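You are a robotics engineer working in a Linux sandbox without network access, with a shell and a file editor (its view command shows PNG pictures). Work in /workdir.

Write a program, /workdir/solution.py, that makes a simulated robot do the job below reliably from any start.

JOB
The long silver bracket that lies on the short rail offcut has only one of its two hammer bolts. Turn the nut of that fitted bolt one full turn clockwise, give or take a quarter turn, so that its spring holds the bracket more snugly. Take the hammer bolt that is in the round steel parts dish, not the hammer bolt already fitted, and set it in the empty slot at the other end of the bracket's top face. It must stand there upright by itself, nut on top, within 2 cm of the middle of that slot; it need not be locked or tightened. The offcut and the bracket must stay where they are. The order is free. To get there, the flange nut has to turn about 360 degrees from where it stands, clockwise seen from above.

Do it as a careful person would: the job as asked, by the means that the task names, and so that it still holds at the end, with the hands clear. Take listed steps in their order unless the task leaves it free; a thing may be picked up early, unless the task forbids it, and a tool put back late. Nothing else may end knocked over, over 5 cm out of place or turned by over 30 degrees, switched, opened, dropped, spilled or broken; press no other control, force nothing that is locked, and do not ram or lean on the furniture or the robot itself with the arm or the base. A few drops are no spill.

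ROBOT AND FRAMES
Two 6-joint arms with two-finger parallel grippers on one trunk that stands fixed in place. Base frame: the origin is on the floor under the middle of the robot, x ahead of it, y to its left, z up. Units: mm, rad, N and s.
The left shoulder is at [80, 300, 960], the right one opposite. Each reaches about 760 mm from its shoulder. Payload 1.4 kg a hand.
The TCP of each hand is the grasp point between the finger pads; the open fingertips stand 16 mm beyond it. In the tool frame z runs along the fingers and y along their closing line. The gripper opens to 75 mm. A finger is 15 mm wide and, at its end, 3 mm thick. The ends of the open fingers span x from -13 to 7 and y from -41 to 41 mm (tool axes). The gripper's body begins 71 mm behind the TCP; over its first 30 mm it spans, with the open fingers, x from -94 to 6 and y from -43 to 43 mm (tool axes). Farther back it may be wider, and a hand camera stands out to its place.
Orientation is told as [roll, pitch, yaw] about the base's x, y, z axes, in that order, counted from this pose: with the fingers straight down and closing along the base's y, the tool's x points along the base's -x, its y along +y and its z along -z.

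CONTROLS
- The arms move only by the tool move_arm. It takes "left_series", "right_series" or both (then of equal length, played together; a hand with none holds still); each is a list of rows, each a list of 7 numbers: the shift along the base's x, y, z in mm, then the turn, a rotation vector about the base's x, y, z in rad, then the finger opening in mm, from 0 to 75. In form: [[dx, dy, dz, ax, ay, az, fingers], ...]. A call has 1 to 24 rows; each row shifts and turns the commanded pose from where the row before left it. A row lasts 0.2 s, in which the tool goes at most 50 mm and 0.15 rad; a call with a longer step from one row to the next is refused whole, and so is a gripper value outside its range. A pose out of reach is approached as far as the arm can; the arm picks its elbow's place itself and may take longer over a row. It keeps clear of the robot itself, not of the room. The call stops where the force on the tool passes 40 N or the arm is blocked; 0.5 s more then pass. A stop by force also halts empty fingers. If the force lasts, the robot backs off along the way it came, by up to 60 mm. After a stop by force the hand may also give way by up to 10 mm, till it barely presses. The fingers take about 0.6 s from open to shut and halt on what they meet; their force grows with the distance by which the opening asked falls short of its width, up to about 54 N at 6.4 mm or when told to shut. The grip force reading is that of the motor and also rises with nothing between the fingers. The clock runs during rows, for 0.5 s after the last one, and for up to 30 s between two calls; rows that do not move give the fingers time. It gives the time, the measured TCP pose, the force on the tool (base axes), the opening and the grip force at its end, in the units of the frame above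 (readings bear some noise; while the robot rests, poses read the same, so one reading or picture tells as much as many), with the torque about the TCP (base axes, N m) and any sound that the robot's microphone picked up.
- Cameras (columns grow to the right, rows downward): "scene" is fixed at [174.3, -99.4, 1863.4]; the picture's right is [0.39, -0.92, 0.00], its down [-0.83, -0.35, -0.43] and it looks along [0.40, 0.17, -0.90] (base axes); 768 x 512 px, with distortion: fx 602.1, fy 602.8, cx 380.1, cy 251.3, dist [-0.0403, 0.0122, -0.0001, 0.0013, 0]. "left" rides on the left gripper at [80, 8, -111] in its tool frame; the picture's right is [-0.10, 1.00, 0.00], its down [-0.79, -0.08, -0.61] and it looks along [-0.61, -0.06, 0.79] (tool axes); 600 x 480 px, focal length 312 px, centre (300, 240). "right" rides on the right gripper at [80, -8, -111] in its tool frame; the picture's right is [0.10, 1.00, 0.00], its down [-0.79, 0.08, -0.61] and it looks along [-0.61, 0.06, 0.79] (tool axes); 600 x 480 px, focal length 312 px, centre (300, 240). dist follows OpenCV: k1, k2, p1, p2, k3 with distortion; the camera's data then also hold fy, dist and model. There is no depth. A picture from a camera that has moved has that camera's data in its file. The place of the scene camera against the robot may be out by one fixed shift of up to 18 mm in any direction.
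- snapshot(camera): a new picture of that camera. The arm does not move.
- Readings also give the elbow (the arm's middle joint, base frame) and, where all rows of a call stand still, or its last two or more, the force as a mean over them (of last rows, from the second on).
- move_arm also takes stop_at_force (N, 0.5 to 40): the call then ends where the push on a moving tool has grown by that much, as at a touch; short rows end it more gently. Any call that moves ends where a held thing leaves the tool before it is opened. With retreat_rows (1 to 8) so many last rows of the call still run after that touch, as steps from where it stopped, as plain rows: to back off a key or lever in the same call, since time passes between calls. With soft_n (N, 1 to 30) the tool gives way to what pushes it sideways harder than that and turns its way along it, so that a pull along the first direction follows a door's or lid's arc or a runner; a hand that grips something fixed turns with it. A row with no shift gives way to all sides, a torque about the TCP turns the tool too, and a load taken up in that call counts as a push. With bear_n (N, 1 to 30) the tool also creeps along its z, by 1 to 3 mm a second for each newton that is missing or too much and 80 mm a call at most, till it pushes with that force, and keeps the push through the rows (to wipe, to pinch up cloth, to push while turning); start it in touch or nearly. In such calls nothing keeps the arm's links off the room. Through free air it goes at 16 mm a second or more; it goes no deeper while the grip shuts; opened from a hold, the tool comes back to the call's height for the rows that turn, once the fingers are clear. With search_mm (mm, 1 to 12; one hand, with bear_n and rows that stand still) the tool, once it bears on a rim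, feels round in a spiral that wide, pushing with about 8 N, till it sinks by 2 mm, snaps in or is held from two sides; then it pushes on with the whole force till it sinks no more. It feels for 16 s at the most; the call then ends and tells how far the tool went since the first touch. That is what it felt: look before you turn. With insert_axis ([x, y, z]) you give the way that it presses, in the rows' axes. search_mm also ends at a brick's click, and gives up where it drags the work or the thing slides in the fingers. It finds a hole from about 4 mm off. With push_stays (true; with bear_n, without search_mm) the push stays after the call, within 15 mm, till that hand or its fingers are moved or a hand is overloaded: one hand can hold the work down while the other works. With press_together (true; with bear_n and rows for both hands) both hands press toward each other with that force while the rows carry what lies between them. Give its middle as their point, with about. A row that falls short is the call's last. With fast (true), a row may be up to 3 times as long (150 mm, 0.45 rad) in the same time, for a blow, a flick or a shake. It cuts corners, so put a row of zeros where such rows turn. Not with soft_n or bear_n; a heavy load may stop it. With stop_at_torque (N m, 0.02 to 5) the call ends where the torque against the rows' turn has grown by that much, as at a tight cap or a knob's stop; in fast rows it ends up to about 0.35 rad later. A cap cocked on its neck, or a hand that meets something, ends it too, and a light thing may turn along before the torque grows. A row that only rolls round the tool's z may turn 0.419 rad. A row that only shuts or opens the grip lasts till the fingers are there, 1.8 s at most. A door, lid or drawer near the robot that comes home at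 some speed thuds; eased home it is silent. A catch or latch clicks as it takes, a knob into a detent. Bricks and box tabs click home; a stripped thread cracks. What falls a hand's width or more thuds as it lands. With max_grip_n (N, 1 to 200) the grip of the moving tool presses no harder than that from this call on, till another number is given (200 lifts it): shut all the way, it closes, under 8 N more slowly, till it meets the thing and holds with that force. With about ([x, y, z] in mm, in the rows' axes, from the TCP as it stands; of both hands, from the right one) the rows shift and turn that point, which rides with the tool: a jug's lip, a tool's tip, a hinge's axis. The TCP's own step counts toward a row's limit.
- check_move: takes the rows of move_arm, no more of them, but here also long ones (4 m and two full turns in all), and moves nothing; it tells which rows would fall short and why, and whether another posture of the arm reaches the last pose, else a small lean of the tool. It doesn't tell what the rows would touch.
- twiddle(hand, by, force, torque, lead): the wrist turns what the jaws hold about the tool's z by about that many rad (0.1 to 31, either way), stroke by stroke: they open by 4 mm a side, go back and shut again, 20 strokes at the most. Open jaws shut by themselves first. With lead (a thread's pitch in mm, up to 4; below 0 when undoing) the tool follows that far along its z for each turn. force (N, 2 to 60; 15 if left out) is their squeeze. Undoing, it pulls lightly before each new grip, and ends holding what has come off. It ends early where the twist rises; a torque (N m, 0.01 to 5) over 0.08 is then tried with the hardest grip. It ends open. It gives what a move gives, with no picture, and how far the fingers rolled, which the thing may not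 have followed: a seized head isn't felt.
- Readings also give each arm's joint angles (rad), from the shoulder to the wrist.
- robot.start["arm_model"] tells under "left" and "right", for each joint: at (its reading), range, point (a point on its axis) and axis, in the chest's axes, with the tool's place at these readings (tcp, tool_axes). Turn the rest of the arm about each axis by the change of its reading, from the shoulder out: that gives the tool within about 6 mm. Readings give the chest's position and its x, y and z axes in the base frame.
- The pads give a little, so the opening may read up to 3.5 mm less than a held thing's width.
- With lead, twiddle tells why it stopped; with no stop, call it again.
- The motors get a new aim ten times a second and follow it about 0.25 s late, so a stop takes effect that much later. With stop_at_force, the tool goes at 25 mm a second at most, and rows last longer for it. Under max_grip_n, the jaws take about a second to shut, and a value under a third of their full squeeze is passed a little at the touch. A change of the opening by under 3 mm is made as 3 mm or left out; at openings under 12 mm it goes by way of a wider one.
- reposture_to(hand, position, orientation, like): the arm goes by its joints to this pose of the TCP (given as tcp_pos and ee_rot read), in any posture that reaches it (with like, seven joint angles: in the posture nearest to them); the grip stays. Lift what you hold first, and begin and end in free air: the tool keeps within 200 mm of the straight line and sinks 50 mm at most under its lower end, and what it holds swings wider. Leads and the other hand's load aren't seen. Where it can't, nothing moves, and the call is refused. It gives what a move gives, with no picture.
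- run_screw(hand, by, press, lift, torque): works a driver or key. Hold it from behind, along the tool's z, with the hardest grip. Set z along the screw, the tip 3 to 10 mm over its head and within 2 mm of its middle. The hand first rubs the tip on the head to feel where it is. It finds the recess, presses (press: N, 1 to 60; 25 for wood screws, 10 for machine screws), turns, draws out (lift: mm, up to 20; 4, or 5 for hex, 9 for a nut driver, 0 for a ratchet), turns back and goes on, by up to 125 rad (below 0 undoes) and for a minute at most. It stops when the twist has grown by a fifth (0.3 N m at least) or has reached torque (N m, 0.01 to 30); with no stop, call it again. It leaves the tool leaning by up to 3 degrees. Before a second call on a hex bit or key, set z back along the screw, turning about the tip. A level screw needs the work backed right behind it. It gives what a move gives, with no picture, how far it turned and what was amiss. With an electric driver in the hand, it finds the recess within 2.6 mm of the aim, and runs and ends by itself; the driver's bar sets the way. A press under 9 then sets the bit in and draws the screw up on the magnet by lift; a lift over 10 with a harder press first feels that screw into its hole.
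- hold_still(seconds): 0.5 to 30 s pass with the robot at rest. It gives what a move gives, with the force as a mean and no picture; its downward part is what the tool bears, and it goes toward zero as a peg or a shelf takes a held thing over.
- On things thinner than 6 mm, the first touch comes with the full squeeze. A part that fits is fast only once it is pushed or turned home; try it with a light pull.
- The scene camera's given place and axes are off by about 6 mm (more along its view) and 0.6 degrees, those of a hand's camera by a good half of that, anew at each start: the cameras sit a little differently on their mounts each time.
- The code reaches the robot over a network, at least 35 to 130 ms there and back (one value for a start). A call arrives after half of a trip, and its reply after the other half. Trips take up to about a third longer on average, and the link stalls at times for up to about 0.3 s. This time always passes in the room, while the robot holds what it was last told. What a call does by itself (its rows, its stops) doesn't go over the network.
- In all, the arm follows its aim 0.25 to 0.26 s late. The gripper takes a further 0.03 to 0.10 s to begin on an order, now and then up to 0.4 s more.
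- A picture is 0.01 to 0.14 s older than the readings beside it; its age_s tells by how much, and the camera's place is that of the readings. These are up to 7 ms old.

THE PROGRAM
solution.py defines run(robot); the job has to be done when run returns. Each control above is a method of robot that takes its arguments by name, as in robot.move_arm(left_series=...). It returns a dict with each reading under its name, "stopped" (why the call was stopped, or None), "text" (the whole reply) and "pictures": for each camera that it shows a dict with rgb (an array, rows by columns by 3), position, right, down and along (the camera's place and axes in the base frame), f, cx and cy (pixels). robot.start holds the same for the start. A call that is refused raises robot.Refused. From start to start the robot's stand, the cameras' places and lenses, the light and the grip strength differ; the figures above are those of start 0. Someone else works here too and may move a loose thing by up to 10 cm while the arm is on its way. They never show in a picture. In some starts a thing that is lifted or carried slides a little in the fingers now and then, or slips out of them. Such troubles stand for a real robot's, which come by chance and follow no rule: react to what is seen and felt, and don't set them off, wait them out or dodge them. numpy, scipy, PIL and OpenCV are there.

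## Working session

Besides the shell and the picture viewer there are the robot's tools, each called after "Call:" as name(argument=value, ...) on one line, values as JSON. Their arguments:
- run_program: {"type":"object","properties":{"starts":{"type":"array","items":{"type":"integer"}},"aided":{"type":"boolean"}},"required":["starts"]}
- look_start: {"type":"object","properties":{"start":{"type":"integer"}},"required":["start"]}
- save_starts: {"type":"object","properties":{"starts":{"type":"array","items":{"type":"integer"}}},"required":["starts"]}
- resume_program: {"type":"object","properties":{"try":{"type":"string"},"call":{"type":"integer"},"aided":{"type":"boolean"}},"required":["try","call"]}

Start 0 reads:
clock: 0.0
left_tcp_pos: [396.1, 300.3, 886.9]
left_ee_rot: [-0.01, 0.002, 0.0]
left_ft_force: [0.1, -0.3, -1.1]
left_moment: [-0.01, -0.01, -0.01]
left_opening: 75.1
left_gripper_force: 0.1
left_joint angles: [-0.005, 0.464, 0.0, 1.625, 1.056, 1.56, -0.005]
left_elbow: [198.0, 300.9, 1195.9]
right_tcp_pos: [395.9, -298.6, 884.2]
right_ee_rot: [0.007, 0.005, 0.007]
right_ft_force: [-0.8, 0.3, -0.2]
right_moment: [-0.04, 0.02, 0.03]
right_opening: 75.1
right_gripper_force: 0.0
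right_joint angles: [0.002, 0.469, 0.0, 1.628, 1.049, 1.564, -0.003]
right_elbow: [199.0, -300.2, 1196.0]
chest position: [-0.0, -0.2, 960.0]
chest axes: [[1.0, 0.0, 0.0], [0.0, 1.0, 0.0], [0.0, 0.0, 1.0]]
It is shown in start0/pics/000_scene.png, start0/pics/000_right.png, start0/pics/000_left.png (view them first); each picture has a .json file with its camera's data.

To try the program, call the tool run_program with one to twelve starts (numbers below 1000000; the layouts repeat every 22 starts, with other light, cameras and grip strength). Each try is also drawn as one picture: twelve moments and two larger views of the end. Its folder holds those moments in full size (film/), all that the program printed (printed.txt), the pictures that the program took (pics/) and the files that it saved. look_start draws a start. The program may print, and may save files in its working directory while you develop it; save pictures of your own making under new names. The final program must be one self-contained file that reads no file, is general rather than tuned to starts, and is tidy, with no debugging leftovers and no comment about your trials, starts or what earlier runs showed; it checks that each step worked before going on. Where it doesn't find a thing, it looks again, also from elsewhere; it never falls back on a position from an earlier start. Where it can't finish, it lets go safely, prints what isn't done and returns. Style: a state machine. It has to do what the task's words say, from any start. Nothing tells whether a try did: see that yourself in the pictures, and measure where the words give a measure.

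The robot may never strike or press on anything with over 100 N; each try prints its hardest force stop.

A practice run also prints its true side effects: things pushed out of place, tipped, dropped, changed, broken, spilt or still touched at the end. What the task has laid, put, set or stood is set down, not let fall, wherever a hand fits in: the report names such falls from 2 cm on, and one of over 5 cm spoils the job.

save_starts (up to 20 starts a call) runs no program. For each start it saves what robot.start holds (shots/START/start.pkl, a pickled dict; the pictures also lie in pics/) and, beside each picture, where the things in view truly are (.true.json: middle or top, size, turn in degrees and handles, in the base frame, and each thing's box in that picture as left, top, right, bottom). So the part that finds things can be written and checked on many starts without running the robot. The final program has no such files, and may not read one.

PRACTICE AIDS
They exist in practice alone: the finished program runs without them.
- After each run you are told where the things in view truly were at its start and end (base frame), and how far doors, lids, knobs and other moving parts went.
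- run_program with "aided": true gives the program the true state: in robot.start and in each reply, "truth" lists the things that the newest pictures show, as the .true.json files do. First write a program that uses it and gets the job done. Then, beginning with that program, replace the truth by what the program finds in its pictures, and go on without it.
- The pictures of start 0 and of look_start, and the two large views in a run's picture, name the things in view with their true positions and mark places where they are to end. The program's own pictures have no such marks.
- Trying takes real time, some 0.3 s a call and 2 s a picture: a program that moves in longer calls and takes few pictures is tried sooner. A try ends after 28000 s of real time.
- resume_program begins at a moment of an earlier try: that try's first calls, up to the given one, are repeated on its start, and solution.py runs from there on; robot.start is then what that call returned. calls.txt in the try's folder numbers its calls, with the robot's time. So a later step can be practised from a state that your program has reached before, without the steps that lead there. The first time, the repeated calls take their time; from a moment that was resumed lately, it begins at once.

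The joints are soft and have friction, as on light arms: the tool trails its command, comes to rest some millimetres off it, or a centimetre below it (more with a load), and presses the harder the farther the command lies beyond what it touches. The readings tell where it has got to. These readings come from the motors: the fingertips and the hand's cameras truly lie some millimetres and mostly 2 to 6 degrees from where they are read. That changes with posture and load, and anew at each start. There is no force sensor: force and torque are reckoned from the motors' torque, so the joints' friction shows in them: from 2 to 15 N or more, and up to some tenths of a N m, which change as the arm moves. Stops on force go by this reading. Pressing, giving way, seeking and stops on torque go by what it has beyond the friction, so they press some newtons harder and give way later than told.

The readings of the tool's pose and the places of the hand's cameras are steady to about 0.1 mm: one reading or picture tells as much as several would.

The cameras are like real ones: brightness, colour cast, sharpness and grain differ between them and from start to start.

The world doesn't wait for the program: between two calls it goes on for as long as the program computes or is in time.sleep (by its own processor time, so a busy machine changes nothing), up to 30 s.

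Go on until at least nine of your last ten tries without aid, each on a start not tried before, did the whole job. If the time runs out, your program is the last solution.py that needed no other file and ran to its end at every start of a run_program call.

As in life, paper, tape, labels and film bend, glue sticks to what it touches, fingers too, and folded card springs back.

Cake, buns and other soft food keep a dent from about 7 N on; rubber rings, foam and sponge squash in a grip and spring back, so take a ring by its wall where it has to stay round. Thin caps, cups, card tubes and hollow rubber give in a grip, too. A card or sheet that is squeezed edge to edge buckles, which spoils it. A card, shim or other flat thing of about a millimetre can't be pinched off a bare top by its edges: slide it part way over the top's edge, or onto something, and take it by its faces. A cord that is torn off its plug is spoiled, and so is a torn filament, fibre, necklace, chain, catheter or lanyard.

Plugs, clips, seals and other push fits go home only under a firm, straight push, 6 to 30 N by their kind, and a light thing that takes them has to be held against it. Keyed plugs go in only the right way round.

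```bash
cd /workdir; ls -laR . | head -50; cat start0/pics/*.json
```

```text
.:
total 16
drwxr-xr-x  4 agent agent 4096 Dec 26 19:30 .
drwxr-xr-x 22 root  root  4096 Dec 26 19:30 ..
drwxr-xr-x  2 agent agent 4096 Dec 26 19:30 pics
drwxr-xr-x  3 agent agent 4096 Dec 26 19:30 start0

./pics:
total 8
drwxr-xr-x 2 agent agent 4096 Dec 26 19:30 .
drwxr-xr-x 4 agent agent 4096 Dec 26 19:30 ..

./start0:
total 12
drwxr-xr-x 3 agent agent 4096 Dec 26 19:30 .
drwxr-xr-x 4 agent agent 4096 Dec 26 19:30 ..
drwxr-xr-x 2 agent agent 4096 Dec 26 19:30 pics

./start0/pics:
total 1264
drwxr-xr-x 2 agent agent   4096 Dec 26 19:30 .
drwxr-xr-x 3 agent agent   4096 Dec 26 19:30 ..
-rw-r--r-- 1 agent agent    196 Jan  1  1970 000_left.json
-rw-r--r-- 1 agent agent 411832 Jan  1  1970 000_left.png
-rw-r--r-- 1 agent agent    193 Jan  1  1970 000_right.json
-rw-r--r-- 1 agent agent 333769 Jan  1  1970 000_right.png
-rw-r--r-- 1 agent agent    275 Jan  1  1970 000_scene.json
-rw-r--r-- 1 agent agent 523712 Jan  1  1970 000_scene.png
{"position": [316.0, 309.0, 998.7], "right": [0.0968, 0.9952, -0.0099], "down": [0.789, -0.0706, 0.6104], "along": [0.6068, -0.0669, -0.7921], "f": 312.5, "cx": 300.0, "cy": 240.0, "age_s": 0.047}{"position": [315.8, -308.0, 994.3], "right": [-0.1044, 0.9945, 0.0066], "down": [0.79, 0.0789, 0.6079], "along": [0.6041, 0.0687, -0.794], "f": 312.5, "cx": 300.0, "cy": 240.0, "age_s": 0.042}{"position": [174.3, -99.4, 1863.4], "right": [0.3889, -0.9213, 0.0], "down": [-0.8302, -0.3504, -0.4336], "along": [0.3994, 0.1686, -0.9011], "f": 602.1, "cx": 380.1, "cy": 251.3, "fy": 602.8, "dist": [-0.0403, 0.0122, -0.0001, 0.0013, 0], "model": "radial", "age_s": 0.046}
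```

View /workdir/start0/pics/000_scene.png

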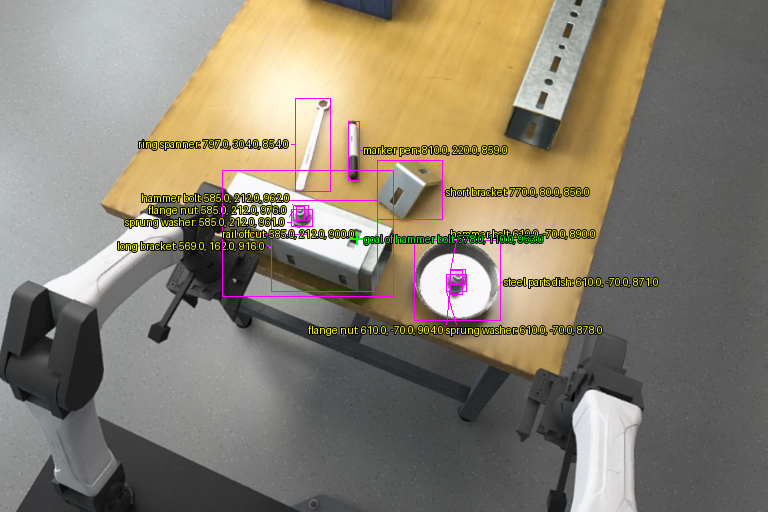

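View /workdir/start0/pics/000_right.png

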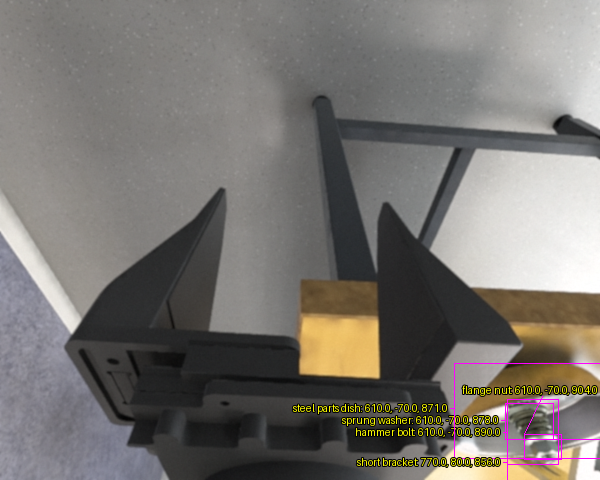

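View /workdir/start0/pics/000_left.png

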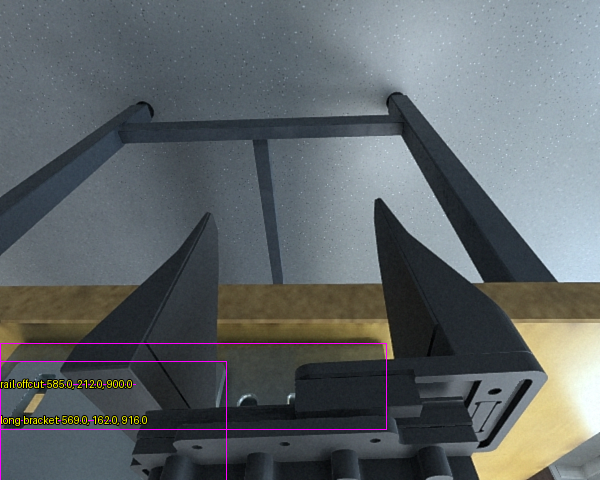

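Call:
save_starts(starts=[0,1,2,3,4,5,6,7,8,9,10,11,12,13,14,15,16,17,18,19])

```text
shots/0: start.pkl, pics/000_scene.true.json, pics/000_right.true.json, pics/000_left.true.json
shots/1: start.pkl, pics/000_scene.true.json, pics/000_right.true.json, pics/000_left.true.json
shots/2: start.pkl, pics/000_scene.true.json, pics/000_right.true.json, pics/000_left.true.json
shots/3: start.pkl, pics/000_scene.true.json, pics/000_right.true.json, pics/000_left.true.json
shots/4: start.pkl, pics/000_scene.true.json, pics/000_right.true.json, pics/000_left.true.json
shots/5: start.pkl, pics/000_scene.true.json, pics/000_right.true.json, pics/000_left.true.json
shots/6: start.pkl, pics/000_scene.true.json, pics/000_right.true.json, pics/000_left.true.json
shots/7: start.pkl, pics/000_scene.true.json, pics/000_right.true.json, pics/000_left.true.json
shots/8: start.pkl, pics/000_scene.true.json, pics/000_right.true.json, pics/000_left.true.json
shots/9: start.pkl, pics/000_scene.true.json, pics/000_right.true.json, pics/000_left.true.json
shots/10: start.pkl, pics/000_scene.true.json, pics/000_right.true.json, pics/000_left.true.json
shots/11: start.pkl, pics/000_scene.true.json, pics/000_right.true.json, pics/000_left.true.json
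shots/12: start.pkl, pics/000_scene.true.json, pics/000_right.true.json, pics/000_left.true.json
shots/13: start.pkl, pics/000_scene.true.json, pics/000_right.true.json, pics/000_left.true.json
shots/14: start.pkl, pics/000_scene.true.json, pics/000_right.true.json, pics/000_left.true.json
shots/15: start.pkl, pics/000_scene.true.json, pics/000_right.true.json, pics/000_left.true.json
shots/16: start.pkl, pics/000_scene.true.json, pics/000_right.true.json, pics/000_left.true.json
shots/17: start.pkl, pics/000_scene.true.json, pics/000_right.true.json, pics/000_left.true.json
shots/18: start.pkl, pics/000_scene.true.json, pics/000_right.true.json, pics/000_left.true.json
shots/19: start.pkl, pics/000_scene.true.json, pics/000_right.true.json, pics/000_left.true.json
```

Call:
look_start(start=1)

```text
clock: 0.0
left_tcp_pos: [307.9, 300.5, 885.1]
left_ee_rot: [0.009, -0.01, -0.007]
left_ft_force: [-0.1, 0.8, 0.4]
left_moment: [-0.01, -0.01, 0.01]
left_opening: 75.1
left_gripper_force: 0.0
left_joint angles: [0.003, 0.138, 0.0, 2.063, 0.93, 1.58, -0.003]
left_elbow: [116.0, 300.0, 1221.2]
right_tcp_pos: [397.8, -300.0, 884.5]
right_ee_rot: [0.007, -0.004, 0.002]
right_ft_force: [-0.1, -1.2, 0.0]
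right_moment: [0.03, -0.01, -0.02]
right_opening: 75.1
right_gripper_force: 0.0
right_joint angles: [-0.003, 0.468, 0.0, 1.627, 1.044, 1.564, -0.005]
right_elbow: [199.0, -300.2, 1196.0]
chest position: [0.1, 0.1, 960.0]
chest axes: [[1.0, 0.0, 0.0], [0.0, 1.0, 0.0], [0.0, 0.0, 1.0]]
pictures: runs/002_start1/pics/000_scene.png, runs/002_start1/pics/000_right.png, runs/002_start1/pics/000_left.png
```

```bash
cd /workdir; ls shots/0 shots/0/pics; cat shots/0/pics/000_scene.true.json; echo; python3 -c "
import pickle
d=pickle.load(open('shots/0/start.pkl','rb'))
for k,v in d.items():
    if k=='pictures':
        for c,p in v.items(): print(c,{a:(b if a!='rgb' else b.shape) for a,b in p.items()})
    else: print(k,v)
"; nproc; free -g; python3 -V; pip list 2>/dev/null
```

```text
shots/0:
pics
start.pkl

shots/0/pics:
000_left.json
000_left.png
000_left.true.json
000_right.json
000_right.png
000_right.true.json
000_scene.json
000_scene.png
000_scene.true.json
{"time_s": 0.0, "things": [{"name": "flange nut", "centre": [585.0, 212.0, 976.0], "handles": [[585.0, 212.0, 978.0]], "moves": "turns", "axis": [0.0, 0.0, -1.0], "pivot": [585.0, 212.0, 970.0], "now": 0.0, "shut_open": [0.0, 1438.0], "box": [293, 205, 308, 220]}, {"name": "hammer bolt", "centre": [610.0, -70.0, 890.0], "size": [34.0, 12.0, 52.0], "yaw": 180.0, "tilt": 0, "foot_top_z": [864.0, 916.0], "box": [450, 270, 462, 294]}, {"name": "long bracket", "centre": [569.0, 162.0, 916.0], "size": [160.0, 84.0, 84.0], "yaw": 90.0, "tilt": 0, "foot_top_z": [874.0, 958.0], "box": [271, 200, 377, 291]}, {"name": "rail offcut", "centre": [585.0, 212.0, 900.0], "size": [300.0, 100.0, 100.0], "yaw": 90.0, "tilt": 0, "foot_top_z": [850.0, 950.0], "box": [222, 170, 393, 296]}, {"name": "hammer bolt", "centre": [585.0, 212.0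, 962.0], "size": [34.0, 12.0, 52.0], "yaw": -180.0, "tilt": 0, "foot_top_z": [936.0, 988.0], "box": [296, 206, 304, 220]}, {"name": "sprung washer", "centre": [585.0, 212.0, 961.0], "moves": "slides", "axis": [0.0, 0.0, 1.0], "now": 11.0, "shut_open": [0.0, 18.0], "box": [291, 209, 312, 226]}, {"name": "sprung washer", "centre": [610.0, -70.0, 878.0], "moves": "slides", "axis": [0.0, 0.0, 1.0], "now": -0.0, "shut_open": [0.0, 18.0], "box": [446, 274, 466, 291]}, {"name": "flange nut", "centre": [610.0, -70.0, 904.0], "handles": [[610.0, -70.0, 906.0]], "moves": "turns", "axis": [0.0, 0.0, -1.0], "pivot": [610.0, -70.0, 898.0], "now": 0.0, "shut_open": [0.0, 1438.0], "box": [450, 269, 465, 284]}, {"name": "steel parts dish", "centre": [610.0, -70.0, 871.0], "size": [150.0, 146.0, 42.0], "yaw": 180.0, "tilt": 0, "foot_top_z": [850.0, 892.0], "box": [414, 240, 500, 320]}, {"name": "ring spanner", "centre": [797.0, 304.0, 854.0], "size": [230.0, 29.0, 9.0], "yaw": -168.0, "tilt": 1, "foot_top_z": [848.0, 859.0], "box": [295, 98, 330, 191]}, {"name": "marker pen", "centre": [810.0, 220.0, 859.0], "size": [135.0, 20.0, 18.0], "yaw": -155.0, "tilt": 0, "foot_top_z": [850.0, 868.0], "box": [348, 121, 359, 180]}, {"name": "short bracket", "centre": [770.0, 80.0, 856.0], "size": [70.0, 84.0, 84.0], "yaw": -110.0, "tilt": 45, "foot_top_z": [796.0, 915.0], "box": [377, 160, 442, 219]}]}
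stopped None
text clock: 0.0
left_tcp_pos: [396.1, 300.3, 886.9]
left_ee_rot: [-0.01, 0.002, 0.0]
left_ft_force: [0.1, -0.3, -1.1]
left_moment: [-0.01, -0.01, -0.01]
left_opening: 75.1
left_gripper_force: 0.1
left_joint angles: [-0.005, 0.464, 0.0, 1.625, 1.056, 1.56, -0.005]
left_elbow: [198.0, 300.9, 1195.9]
right_tcp_pos: [395.9, -298.6, 884.2]
right_ee_rot: [0.007, 0.005, 0.007]
right_ft_force: [-0.8, 0.3, -0.2]
right_moment: [-0.04, 0.02, 0.03]
right_opening: 75.1
right_gripper_force: 0.0
right_joint angles: [0.002, 0.469, 0.0, 1.628, 1.049, 1.564, -0.003]
right_elbow: [199.0, -300.2, 1196.0]
chest position: [-0.0, -0.2, 960.0]
chest axes: [[1.0, 0.0, 0.0], [0.0, 1.0, 0.0], [0.0, 0.0, 1.0]]
clock 0.0
left_tcp_pos [396.1, 300.3, 886.9]
left_ee_rot [-0.01, 0.002, 0.0]
left_ft_force [0.1, -0.3, -1.1]
left_moment [-0.01, -0.01, -0.01]
left_opening 75.1
left_gripper_force 0.1
left_joint angles [-0.005, 0.464, 0.0, 1.625, 1.056, 1.56, -0.005]
left_elbow [198.0, 300.9, 1195.9]
right_tcp_pos [395.9, -298.6, 884.2]
right_ee_rot [0.007, 0.005, 0.007]
right_ft_force [-0.8, 0.3, -0.2]
right_moment [-0.04, 0.02, 0.03]
right_opening 75.1
right_gripper_force 0.0
right_joint angles [0.002, 0.469, 0.0, 1.628, 1.049, 1.564, -0.003]
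right_elbow [199.0, -300.2, 1196.0]
chest position [-0.0, -0.2, 960.0]
chest axes [[1.0, 0.0, 0.0], [0.0, 1.0, 0.0], [0.0, 0.0, 1.0]]
scene {'position': array([ 174.3,  -99.4, 1863.4]), 'right': array([ 0.3889, -0.9213,  0.    ]), 'down': array([-0.8302, -0.3504, -0.4336]), 'along': array([ 0.3994,  0.1686, -0.9011]), 'f': 602.1, 'cx': 380.1, 'cy': 251.3, 'fy': 602.8, 'dist': array([-0.0403,  0.0122, -0.0001,  0.0013,  0.    ]), 'model': 'radial', 'age_s': 0.046, 'rgb': (512, 768, 3)}
right {'position': array([ 315.8, -308. ,  994.3]), 'right': array([-0.1044,  0.9945,  0.0066]), 'down': array([0.79  , 0.0789, 0.6079]), 'along': array([ 0.6041,  0.0687, -0.794 ]), 'f': 312.5, 'cx': 300.0, 'cy': 240.0, 'age_s': 0.042, 'rgb': (480, 600, 3)}
left {'position': array([316. , 309. , 998.7]), 'right': array([ 0.0968,  0.9952, -0.0099]), 'down': array([ 0.789 , -0.0706,  0.6104]), 'along': array([ 0.6068, -0.0669, -0.7921]), 'f': 312.5, 'cx': 300.0, 'cy': 240.0, 'age_s': 0.047, 'rgb': (480, 600, 3)}
arm_model {'left': {'at': [-0.00471, 0.46338, 0.0, 1.62455, 1.05575, 1.5612, -0.00436], 'range': [[-2.58309, 3.01942], [-1.53589, 2.05949], [0.0, 0.0], [0.03491, 3.05433], [-1.53589, 1.53589], [0.03491, 3.10669], [-2.05949, 2.05949]], 'point': [[60.0, 300.0, -40.9], [80.0, 300.1, 0.0], [80.0, 300.1, 0.0], [198.0, 300.6, 236.2], [440.6, 301.8, 167.2], [480.0, 302.0, 93.1], [440.4, 301.5, 57.9]], 'axis': [[0.0, 0.0, -1.0], [-0.0047, 1.0, 0.0], [0.0, 0.0, 0.0], [-0.0047, 1.0, 0.0], [-0.0047, 1.0, 0.0], [1.0, 0.0047, -0.0022], [0.0022, 0.0096, 1.0]], 'slides': [False, False, False, False, False, False, False], 'tcp': [396.1, 300.2, -73.0], 'tool_axes': [[-1.0, -0.0003, 0.0022], [-0.0003, 1.0, -0.0096], [-0.0022, -0.0096, -1.0]]}, 'right': {'at': [0.00227, 0.46862, 0.0, 1.62909, 1.04877,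 1.56451, -0.00419], 'range': [[-2.58309, 3.01942], [-1.53589, 2.05949], [0.0, 0.0], [0.03491, 3.05433], [-1.53589, 1.53589], [0.03491, 3.10669], [-2.05949, 2.05949]], 'point': [[60.0, -300.0, -40.9], [80.0, -299.9, 0.0], [80.0, -299.9, 0.0], [199.2, -299.7, 235.5], [441.2, -299.1, 164.2], [480.3, -299.0, 90.0], [440.6, -298.9, 54.9]], 'axis': [[0.0, 0.0, 1.0], [-0.0023, 1.0, 0.0], [0.0, 0.0, 0.0], [-0.0023, 1.0, 0.0], [-0.0023, 1.0, 0.0], [-1.0, -0.0023, 0.0049], [-0.0049, 0.0062, -1.0]], 'slides': [False, False, False, False, False, False, False], 'tcp': [396.0, -298.4, -75.9], 'tool_axes': [[-1.0, -0.0065, 0.0049], [-0.0065, 1.0, 0.0062], [-0.0049, 0.0062, -1.0]]}}
2
               total        used        free      shared  buff/cache   available
Mem:               3           0           3           0           0           3
Swap:              0           0           0
Python 3.13.15
```

```bash
cd /workdir; mkdir -p v; python3 -c "
from PIL import Image
for k in range(0,20,4):
    W=Image.new('RGB',(1536,1024))
    for i in range(4):
        W.paste(Image.open(f'shots/{k+i}/pics/000_scene.png'),((i%2)*768,(i//2)*512))
    W.save(f'v/sc{k}.png')
"
```

```text
(no output)
```

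View /workdir/v/sc0.png

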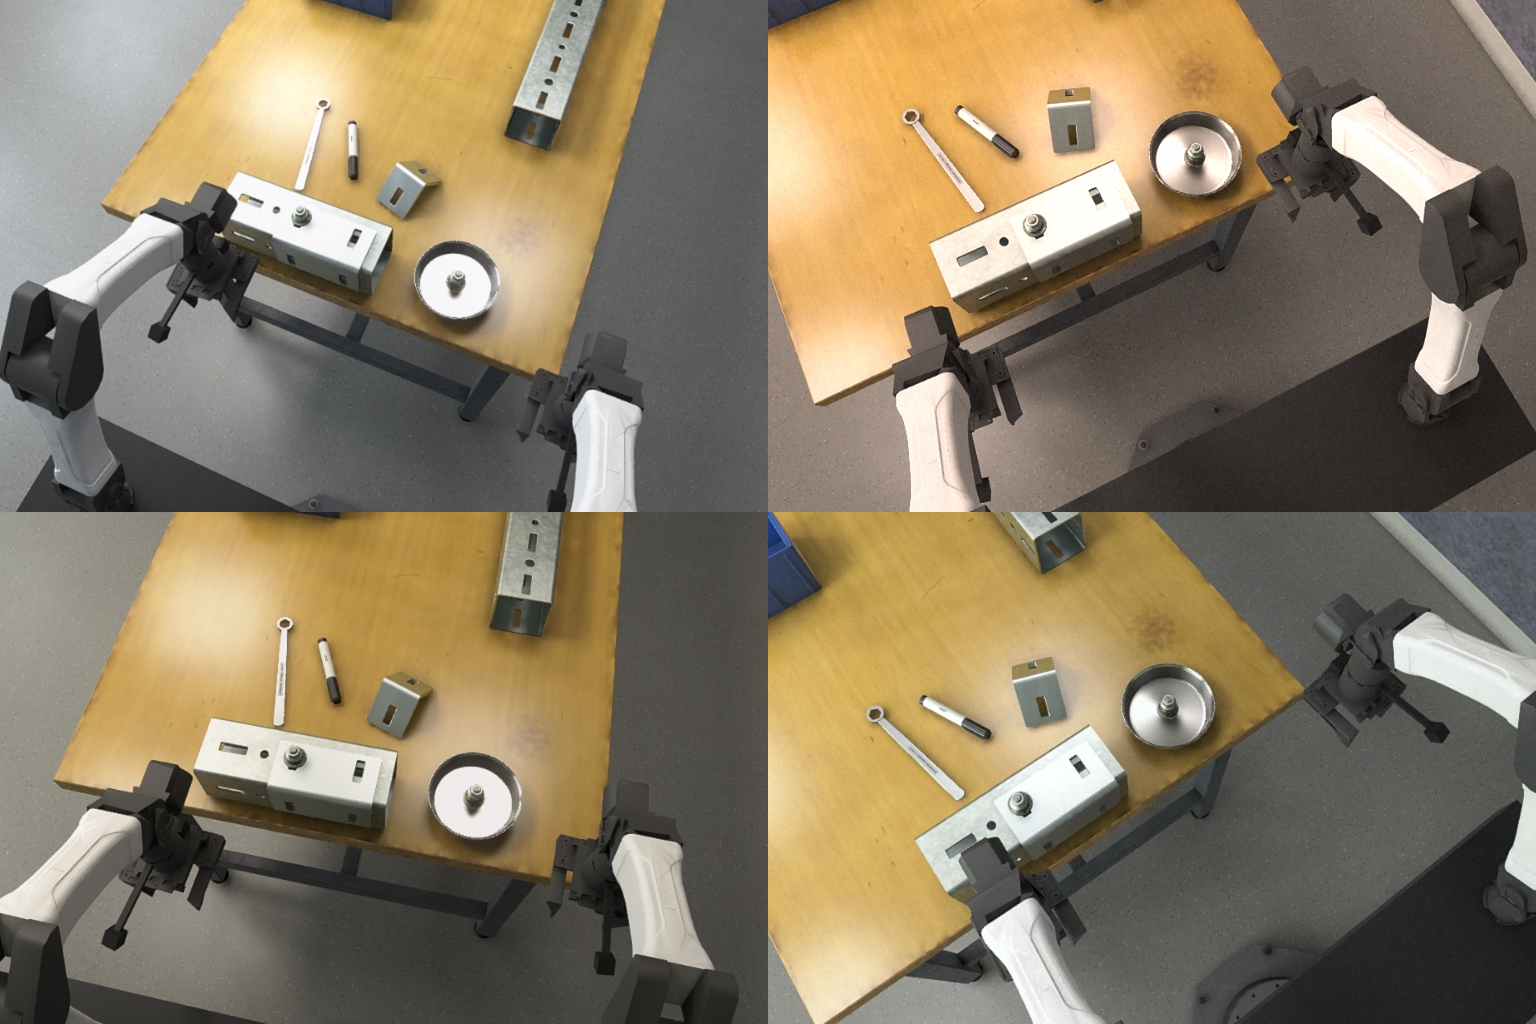

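View /workdir/v/sc4.png

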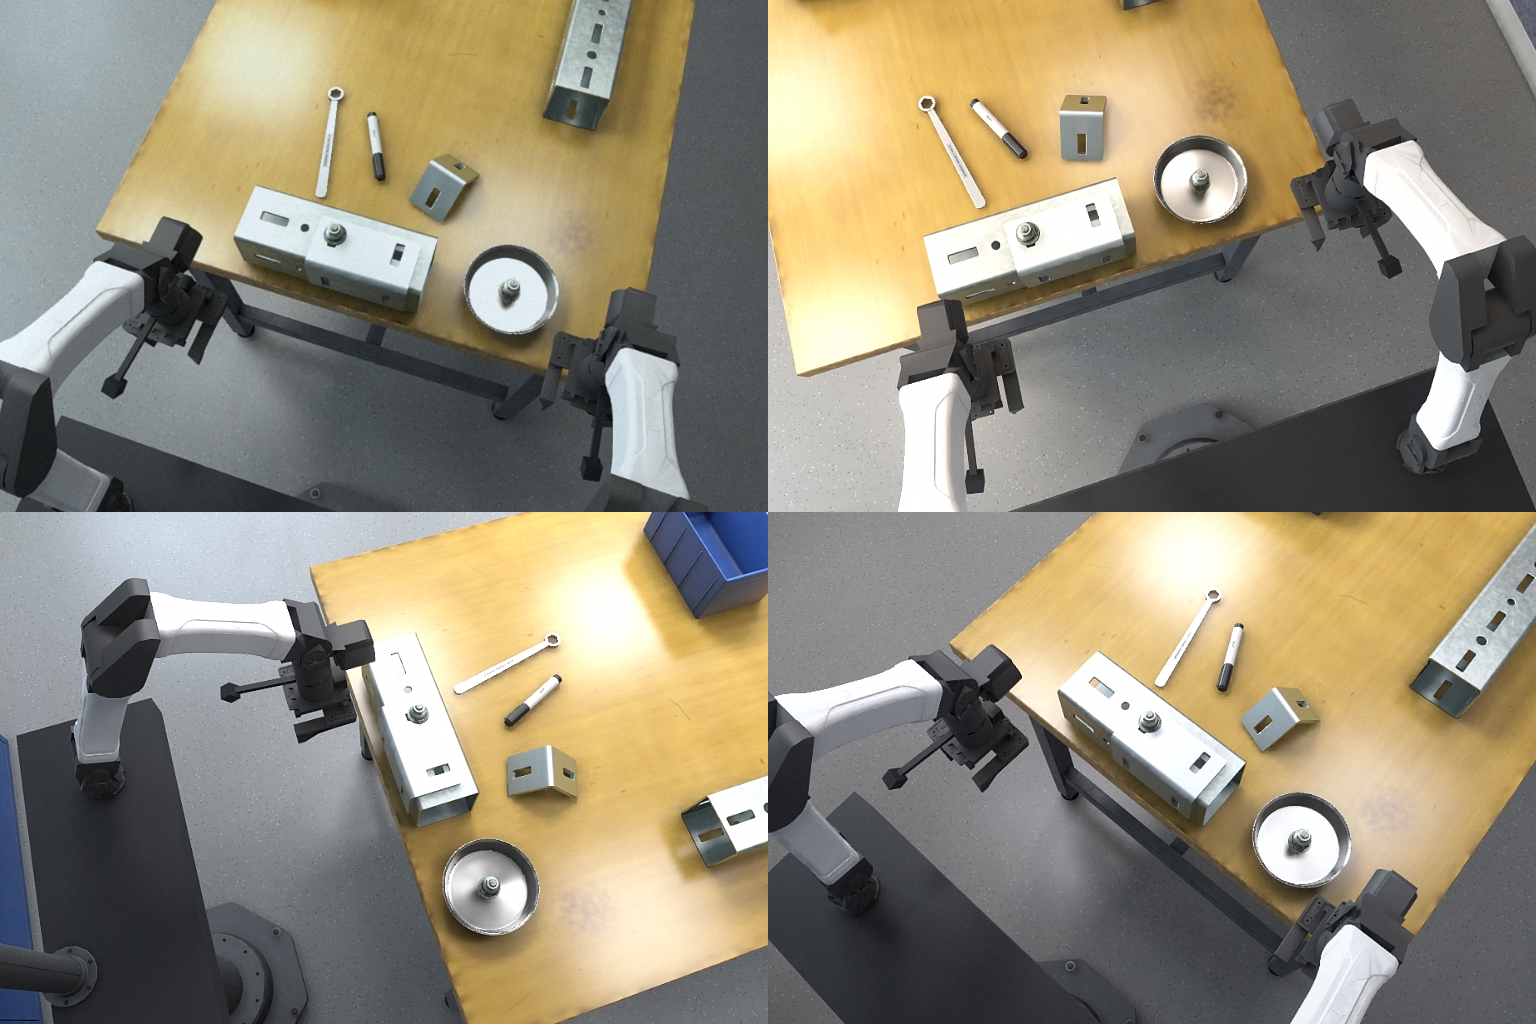

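```bash
cd /workdir; python3 -c "
import json,pickle
for s in range(20):
    t=json.load(open(f'shots/{s}/pics/000_scene.true.json'))['things']
    d=pickle.load(open(f'shots/{s}/start.pkl','rb'))
    print(s,'L',d['left_tcp_pos'],'R',d['right_tcp_pos'],'cam',d['pictures']['scene']['position'],d['pictures']['scene']['f'],d['chest position'])
    for x in t:
        if x['name'] in('sprung washer',): continue
        print('    ',x['name'],x['centre'],x.get('size',''),x.get('yaw',''),x.get('tilt',''),x.get('now',''))
" | head -150; python3 -c "import cv2,scipy,numpy;print(cv2.__version__,scipy.__version__,numpy.__version__)"
```

```text
0 L [396.1, 300.3, 886.9] R [395.9, -298.6, 884.2] cam [ 174.3  -99.4 1863.4] 602.1 [-0.0, -0.2, 960.0]
     flange nut [585.0, 212.0, 976.0]    0.0
     hammer bolt [610.0, -70.0, 890.0] [34.0, 12.0, 52.0] 180.0 0 
     long bracket [569.0, 162.0, 916.0] [160.0, 84.0, 84.0] 90.0 0 
     rail offcut [585.0, 212.0, 900.0] [300.0, 100.0, 100.0] 90.0 0 
     hammer bolt [585.0, 212.0, 962.0] [34.0, 12.0, 52.0] -180.0 0 
     flange nut [610.0, -70.0, 904.0]    0.0
     steel parts dish [610.0, -70.0, 871.0] [150.0, 146.0, 42.0] 180.0 0 
     ring spanner [797.0, 304.0, 854.0] [230.0, 29.0, 9.0] -168.0 1 
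     marker pen [810.0, 220.0, 859.0] [135.0, 20.0, 18.0] -155.0 0 
     short bracket [770.0, 80.0, 856.0] [70.0, 84.0, 84.0] -110.0 45 
1 L [307.9, 300.5, 885.1] R [397.8, -300.0, 884.5] cam [ 186.6  104.  1897.3] 666.4 [0.1, 0.1, 960.0]
     flange nut [535.0, 112.0, 976.0]    0.0
     hammer bolt [560.0, -170.0, 890.0] [34.0, 12.0, 52.0] 180.0 0 
     long bracket [519.0, 62.0, 916.0] [160.0, 84.0, 84.0] 90.0 0 
     flange nut [560.0, -170.0, 904.0]    0.0
     steel parts dish [560.0, -170.0, 871.0] [150.0, 146.0, 42.0] 180.0 0 
     rail offcut [535.0, 112.0, 900.0] [300.0, 100.0, 100.0] 90.0 0 
     hammer bolt [535.0, 112.0, 962.0] [34.0, 12.0, 52.0] -180.0 0 
     short bracket [720.0, -20.0, 856.0] [70.0, 84.0, 84.0] -110.0 45 
     ring spanner [747.0, 204.0, 854.0] [230.0, 29.0, 9.0] -168.0 1 
2 L [305.8, 299.2, 884.9] R [397.3, -300.7, 884.0] cam [ 127.8  -48.4 1883.1] 666.4 [-0.1, -0.1, 959.9]
     flange nut [535.0, 162.0, 976.0]    0.0
     hammer bolt [560.0, -120.0, 890.0] [34.0, 12.0, 52.0] 180.0 0 
     long bracket [519.0, 112.0, 916.0] [160.0, 84.0, 84.0] 90.0 0 
     flange nut [560.0, -120.0, 904.0]    0.0
     steel parts dish [560.0, -120.0, 871.0] [150.0, 146.0, 42.0] 180.0 0 
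     rail offcut [535.0, 162.0, 900.0] [300.0, 100.0, 100.0] 90.0 0 
     hammer bolt [535.0, 162.0, 962.0] [34.0, 12.0, 52.0] -180.0 0 
     ring spanner [747.0, 254.0, 854.0] [230.0, 29.0, 9.0] -168.0 1 
3 L [396.9, 299.9, 885.6] R [397.4, -303.5, 884.4] cam [ 259.9  216.3 1870.9] 666.4 [-0.1, -0.0, 960.0]
     flange nut [585.0, 212.0, 976.0]    0.0
     hammer bolt [610.0, -70.0, 890.0] [34.0, 12.0, 52.0] 180.0 0 
     long bracket [569.0, 162.0, 916.0] [160.0, 84.0, 84.0] 90.0 0 
     rail offcut [585.0, 212.0, 900.0] [300.0, 100.0, 100.0] 90.0 0 
     hammer bolt [585.0, 212.0, 962.0] [34.0, 12.0, 52.0] -180.0 0 
     flange nut [610.0, -70.0, 904.0]    0.0
     steel parts dish [610.0, -70.0, 871.0] [150.0, 146.0, 42.0] 180.0 0 
     ring spanner [797.0, 304.0, 854.0] [230.0, 29.0, 9.0] -168.0 1 
     marker pen [810.0, 220.0, 859.0] [135.0, 20.0, 18.0] -155.0 0 
     short bracket [770.0, 80.0, 856.0] [70.0, 84.0, 84.0] -110.0 45 
4 L [306.2, 297.9, 884.9] R [397.2, -301.1, 884.1] cam [ 160.   -70.  1891.9] 666.4 [0.0, -0.0, 959.7]
     flange nut [535.0, 112.0, 976.0]    0.0
     hammer bolt [560.0, -170.0, 890.0] [34.0, 12.0, 52.0] 180.0 0 
     long bracket [519.0, 62.0, 916.0] [160.0, 84.0, 84.0] 90.0 0 
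     flange nut [560.0, -170.0, 904.0]    0.0
     steel parts dish [560.0, -170.0, 871.0] [150.0, 146.0, 42.0] 180.0 0 
     rail offcut [535.0, 112.0, 900.0] [300.0, 100.0, 100.0] 90.0 0 
     hammer bolt [535.0, 112.0, 962.0] [34.0, 12.0, 52.0] -180.0 0 
     short bracket [720.0, -20.0, 856.0] [70.0, 84.0, 84.0] -110.0 45 
5 L [306.9, 299.8, 884.6] R [398.7, -300.1, 884.2] cam [ 212.    79.1 1908.1] 666.4 [-0.0, -0.1, 960.2]
     flange nut [535.0, 162.0, 976.0]    0.0
     hammer bolt [560.0, -120.0, 890.0] [34.0, 12.0, 52.0] 180.0 0 
     long bracket [519.0, 112.0, 916.0] [160.0, 84.0, 84.0] 90.0 0 
     flange nut [560.0, -120.0, 904.0]    0.0
     steel parts dish [560.0, -120.0, 871.0] [150.0, 146.0, 42.0] 180.0 0 
     rail offcut [535.0, 162.0, 900.0] [300.0, 100.0, 100.0] 90.0 0 
     hammer bolt [535.0, 162.0, 962.0] [34.0, 12.0, 52.0] -180.0 0 
     ring spanner [747.0, 254.0, 854.0] [230.0, 29.0, 9.0] -168.0 1 
6 L [397.6, 299.8, 885.8] R [393.8, -300.9, 884.5] cam [ 384.9 -195.2 1902.2] 653.1 [0.0, -0.1, 960.0]
     flange nut [585.0, 212.0, 976.0]    0.0
     hammer bolt [610.0, -70.0, 890.0] [34.0, 12.0, 52.0] 180.0 0 
     long bracket [569.0, 162.0, 916.0] [160.0, 84.0, 84.0] 90.0 0 
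     rail offcut [585.0, 212.0, 900.0] [300.0, 100.0, 100.0] 90.0 0 
     hammer bolt [585.0, 212.0, 962.0] [34.0, 12.0, 52.0] -180.0 0 
     flange nut [610.0, -70.0, 904.0]    0.0
     steel parts dish [610.0, -70.0, 871.0] [150.0, 146.0, 42.0] 180.0 0 
     ring spanner [797.0, 304.0, 854.0] [230.0, 29.0, 9.0] -168.0 1 
     marker pen [810.0, 220.0, 859.0] [135.0, 20.0, 18.0] -155.0 0 
     short bracket [770.0, 80.0, 856.0] [70.0, 84.0, 84.0] -110.0 45 
7 L [306.1, 302.1, 884.8] R [397.1, -299.4, 884.4] cam [ 207.2 -184.4 1888.8] 666.4 [-0.0, 0.1, 960.0]
     flange nut [535.0, 112.0, 976.0]    0.0
     hammer bolt [560.0, -170.0, 890.0] [34.0, 12.0, 52.0] 180.0 0 
     long bracket [519.0, 62.0, 916.0] [160.0, 84.0, 84.0] 90.0 0 
     flange nut [560.0, -170.0, 904.0]    0.0
     steel parts dish [560.0, -170.0, 871.0] [150.0, 146.0, 42.0] 180.0 0 
     rail offcut [535.0, 112.0, 900.0] [300.0, 100.0, 100.0] 90.0 0 
     hammer bolt [535.0, 112.0, 962.0] [34.0, 12.0, 52.0] -180.0 0 
     short bracket [720.0, -20.0, 856.0] [70.0, 84.0, 84.0] -110.0 45 
8 L [306.1, 299.9, 885.1] R [397.9, -297.2, 884.4] cam [ 309.7  120.1 1921.9] 666.4 [-0.0, -0.1, 959.9]
     flange nut [535.0, 162.0, 976.0]    0.0
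     hammer bolt [560.0, -120.0, 890.0] [34.0, 12.0, 52.0] 180.0 0 
     long bracket [519.0, 112.0, 916.0] [160.0, 84.0, 84.0] 90.0 0 
     flange nut [560.0, -120.0, 904.0]    0.0
     steel parts dish [560.0, -120.0, 871.0] [150.0, 146.0, 42.0] 180.0 0 
     rail offcut [535.0, 162.0, 900.0] [300.0, 100.0, 100.0] 90.0 0 
     hammer bolt [535.0, 162.0, 962.0] [34.0, 12.0, 52.0] -180.0 0 
     ring spanner [747.0, 254.0, 854.0] [230.0, 29.0, 9.0] -168.0 1 
9 L [307.0, 299.8, 885.3] R [393.7, -301.1, 884.6] cam [ 223.2 -174.7 1894.5] 628.3 [-0.0, -0.0, 960.0]
     flange nut [535.0, 112.0, 976.0]    0.0
     hammer bolt [560.0, -170.0, 890.0] [34.0, 12.0, 52.0] 180.0 0 
     long bracket [519.0, 62.0, 916.0] [160.0, 84.0, 84.0] 90.0 0 
     flange nut [560.0, -170.0, 904.0]    0.0
     steel parts dish [560.0, -170.0, 871.0] [150.0, 146.0, 42.0] 180.0 0 
     rail offcut [535.0, 112.0, 900.0] [300.0, 100.0, 100.0] 90.0 0 
     hammer bolt [535.0, 112.0, 962.0] [34.0, 12.0, 52.0] -180.0 0 
     short bracket [720.0, -20.0, 856.0] [70.0, 84.0, 84.0] -110.0 45 
10 L [306.3, 300.7, 884.9] R [397.8, -298.7, 884.4] cam [ 273.  -160.2 1909.6] 579.4 [-0.0, 0.1, 960.0]
     flange nut [535.0, 162.0, 976.0]    0.0
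     hammer bolt [560.0, -120.0, 890.0] [34.0, 12.0, 52.0] 180.0 0 
     long bracket [519.0, 112.0, 916.0] [160.0, 84.0, 84.0] 90.0 0 
     flange nut [560.0, -120.0, 904.0]    0.0
     steel parts dish [560.0, -120.0, 871.0] [150.0, 146.0, 42.0] 180.0 0 
     rail offcut [535.0, 162.0, 900.0] [300.0, 100.0, 100.0] 90.0 0 
     hammer bolt [535.0, 162.0, 962.0] [34.0, 12.0, 52.0] -180.0 0 
     ring spanner [747.0, 254.0, 854.0] [230.0, 29.0, 9.0] -168.0 1 
11 L [305.5, 301.7, 883.6] R [397.1, -300.8, 884.2] cam [ 269.1  -51.2 1924.6] 666.4 [0.2, -0.1, 960.0]
     flange nut [535.0, 112.0, 976.0]    0.0
     hammer bolt [560.0, -170.0, 890.0] [34.0, 12.0, 52.0] 180.0 0 
     long bracket [519.0, 62.0, 916.0] [160.0, 84.0, 84.0] 90.0 0 
     flange nut [560.0, -170.0, 904.0]    0.0
     steel parts dish [560.0, -170.0, 871.0] [150.0, 146.0, 42.0] 180.0 0 
     rail offcut [535.0, 112.0, 900.0] [300.0, 100.0, 100.0] 90.0 0 
     hammer bolt [535.0, 112.0, 962.0] [34.0, 12.0, 52.0] -180.0 0 
     short bracket [720.0, -20.0, 856.0] [70.0, 84.0, 84.0] -110.0 45 
12 L [305.9, 297.6, 885.3] R [396.6, -299.3, 884.2] cam [ 558.8 -228.3 1896.1] 666.4 [-0.1, 0.0, 959.9]
     flange nut [535.0, 162.0, 976.0]    0.0
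     hammer bolt [560.0, -120.0, 890.0] [34.0, 12.0, 52.0] 180.0 0 
     long bracket [519.0, 112.0, 916.0] [160.0, 84.0, 84.0] 90.0 0 
     flange nut [560.0, -120.0, 904.0]    0.0
     steel parts dish [560.0, -120.0, 871.0] [150.0, 146.0, 42.0] 180.0 0 
     rail offcut [535.0, 162.0, 900.0] [300.0, 100.0, 100.0] 90.0 0 
     hammer bolt [535.0, 162.0, 962.0] [34.0, 12.0, 52.0] -180.0 0 
     ring spanner [747.0, 254.0, 854.0] [230.0, 29.0, 9.0] -168.0 1 
13 L [302.1, 299.8, 888.6] R [397.1, -300.6, 883.4] cam [ 355.3  -24.9 1935.7] 666.4 [0.0, -0.1, 960.1]
     flange nut [535.0, 162.0, 976.0]    0.0
     hammer bolt [560.0, -120.0, 890.0] [34.0, 12.0, 52.0] 180.0 0 
     long bracket [519.0, 112.0, 916.0] [160.0, 84.0, 84.0] 90.0 0 
     flange nut [560.0, -120.0, 904.0]    0.0
     steel parts dish [560.0, -120.0, 871.0] [150.0, 146.0, 42.0] 180.0 0 
     rail offcut [535.0, 162.0, 900.0] [300.0, 100.0, 100.0] 90.0 0 
     hammer bolt [535.0, 162.0, 962.0] [34.0, 12.0, 52.0] -180.0 0 
     ring spanner [747.0, 254.0, 854.0] [230.0, 29.0, 9.0] -168.0 1 
14 L [305.8, 299.8, 885.2] R [398.3, -300.5, 884.4] cam [ 395.8 -110.3 1933.1] 666.4 [-0.0, -0.1, 960.0]
     flange nut [535.0, 162.0, 976.0]    0.0
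     hammer bolt [560.0, -120.0, 890.0] [34.0, 12.0, 52.0] 180.0 0 
     long bracket [519.0, 112.0, 916.0] [160.0, 84.0, 84.0] 90.0 0 
     flange nut [560.0, -120.0, 904.0]    0.0
     steel parts dish [560.0, -120.0, 871.0] [150.0, 146.0, 42.0] 180.0 0 
     rail offcut [535.0, 162.0, 900.0] [300.0, 100.0, 100.0] 90.0 0 
     hammer bolt [535.0, 162.0, 962.0] [34.0, 12.0, 52.0] -180.0 0 
     ring spanner [747.0, 254.0, 854.0] [230.0, 29.0, 9.0] -168.0 1 
15 L [301.8, 300.6, 890.8] R [396.9, -297.7, 884.0] cam [ 350.3 -104.7 1927.2] 666.4 [0.1, -0.1, 960.1]
     flange nut [535.0, 162.0, 976.0]    0.0
     hammer bolt [560.0, -120.0, 890.0] [34.0, 12.0, 52.0] 180.0 0 
     long bracket [519.0, 112.0, 916.0] [160.0, 84.0, 84.0] 90.0 0 
     flange nut [560.0, -120.0, 904.0]    0.0
     steel parts dish [560.0, -120.0, 871.0] [150.0, 146.0, 42.0] 180.0 0 
     rail offcut [535.0, 162.0, 900.0] [300.0, 100.0, 100.0] 90.0 0 
     hammer bolt [535.0, 162.0, 962.0] [34.0, 12.0, 52.0] -180.0 0 
4.12.0 1.16.1 2.3.5
```

Call:
save_starts(starts=[20,21,22,23,24,25,26,27,28,29,30,31,32,33,34,35,36,37,38,39])

```text
shots/20: start.pkl, pics/000_scene.true.json, pics/000_right.true.json, pics/000_left.true.json
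shots/21: start.pkl, pics/000_scene.true.json, pics/000_right.true.json, pics/000_left.true.json
shots/22: start.pkl, pics/000_scene.true.json, pics/000_right.true.json, pics/000_left.true.json
shots/23: start.pkl, pics/000_scene.true.json, pics/000_right.true.json, pics/000_left.true.json
shots/24: start.pkl, pics/000_scene.true.json, pics/000_right.true.json, pics/000_left.true.json
shots/25: start.pkl, pics/000_scene.true.json, pics/000_right.true.json, pics/000_left.true.json
shots/26: start.pkl, pics/000_scene.true.json, pics/000_right.true.json, pics/000_left.true.json
shots/27: start.pkl, pics/000_scene.true.json, pics/000_right.true.json, pics/000_left.true.json
shots/28: start.pkl, pics/000_scene.true.json, pics/000_right.true.json, pics/000_left.true.json
shots/29: start.pkl, pics/000_scene.true.json, pics/000_right.true.json, pics/000_left.true.json
shots/30: start.pkl, pics/000_scene.true.json, pics/000_right.true.json, pics/000_left.true.json
shots/31: start.pkl, pics/000_scene.true.json, pics/000_right.true.json, pics/000_left.true.json
shots/32: start.pkl, pics/000_scene.true.json, pics/000_right.true.json, pics/000_left.true.json
shots/33: start.pkl, pics/000_scene.true.json, pics/000_right.true.json, pics/000_left.true.json
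shots/34: start.pkl, pics/000_scene.true.json, pics/000_right.true.json, pics/000_left.true.json
shots/35: start.pkl, pics/000_scene.true.json, pics/000_right.true.json, pics/000_left.true.json
shots/36: start.pkl, pics/000_scene.true.json, pics/000_right.true.json, pics/000_left.true.json
shots/37: start.pkl, pics/000_scene.true.json, pics/000_right.true.json, pics/000_left.true.json
shots/38: start.pkl, pics/000_scene.true.json, pics/000_right.true.json, pics/000_left.true.json
shots/39: start.pkl, pics/000_scene.true.json, pics/000_right.true.json, pics/000_left.true.json
```

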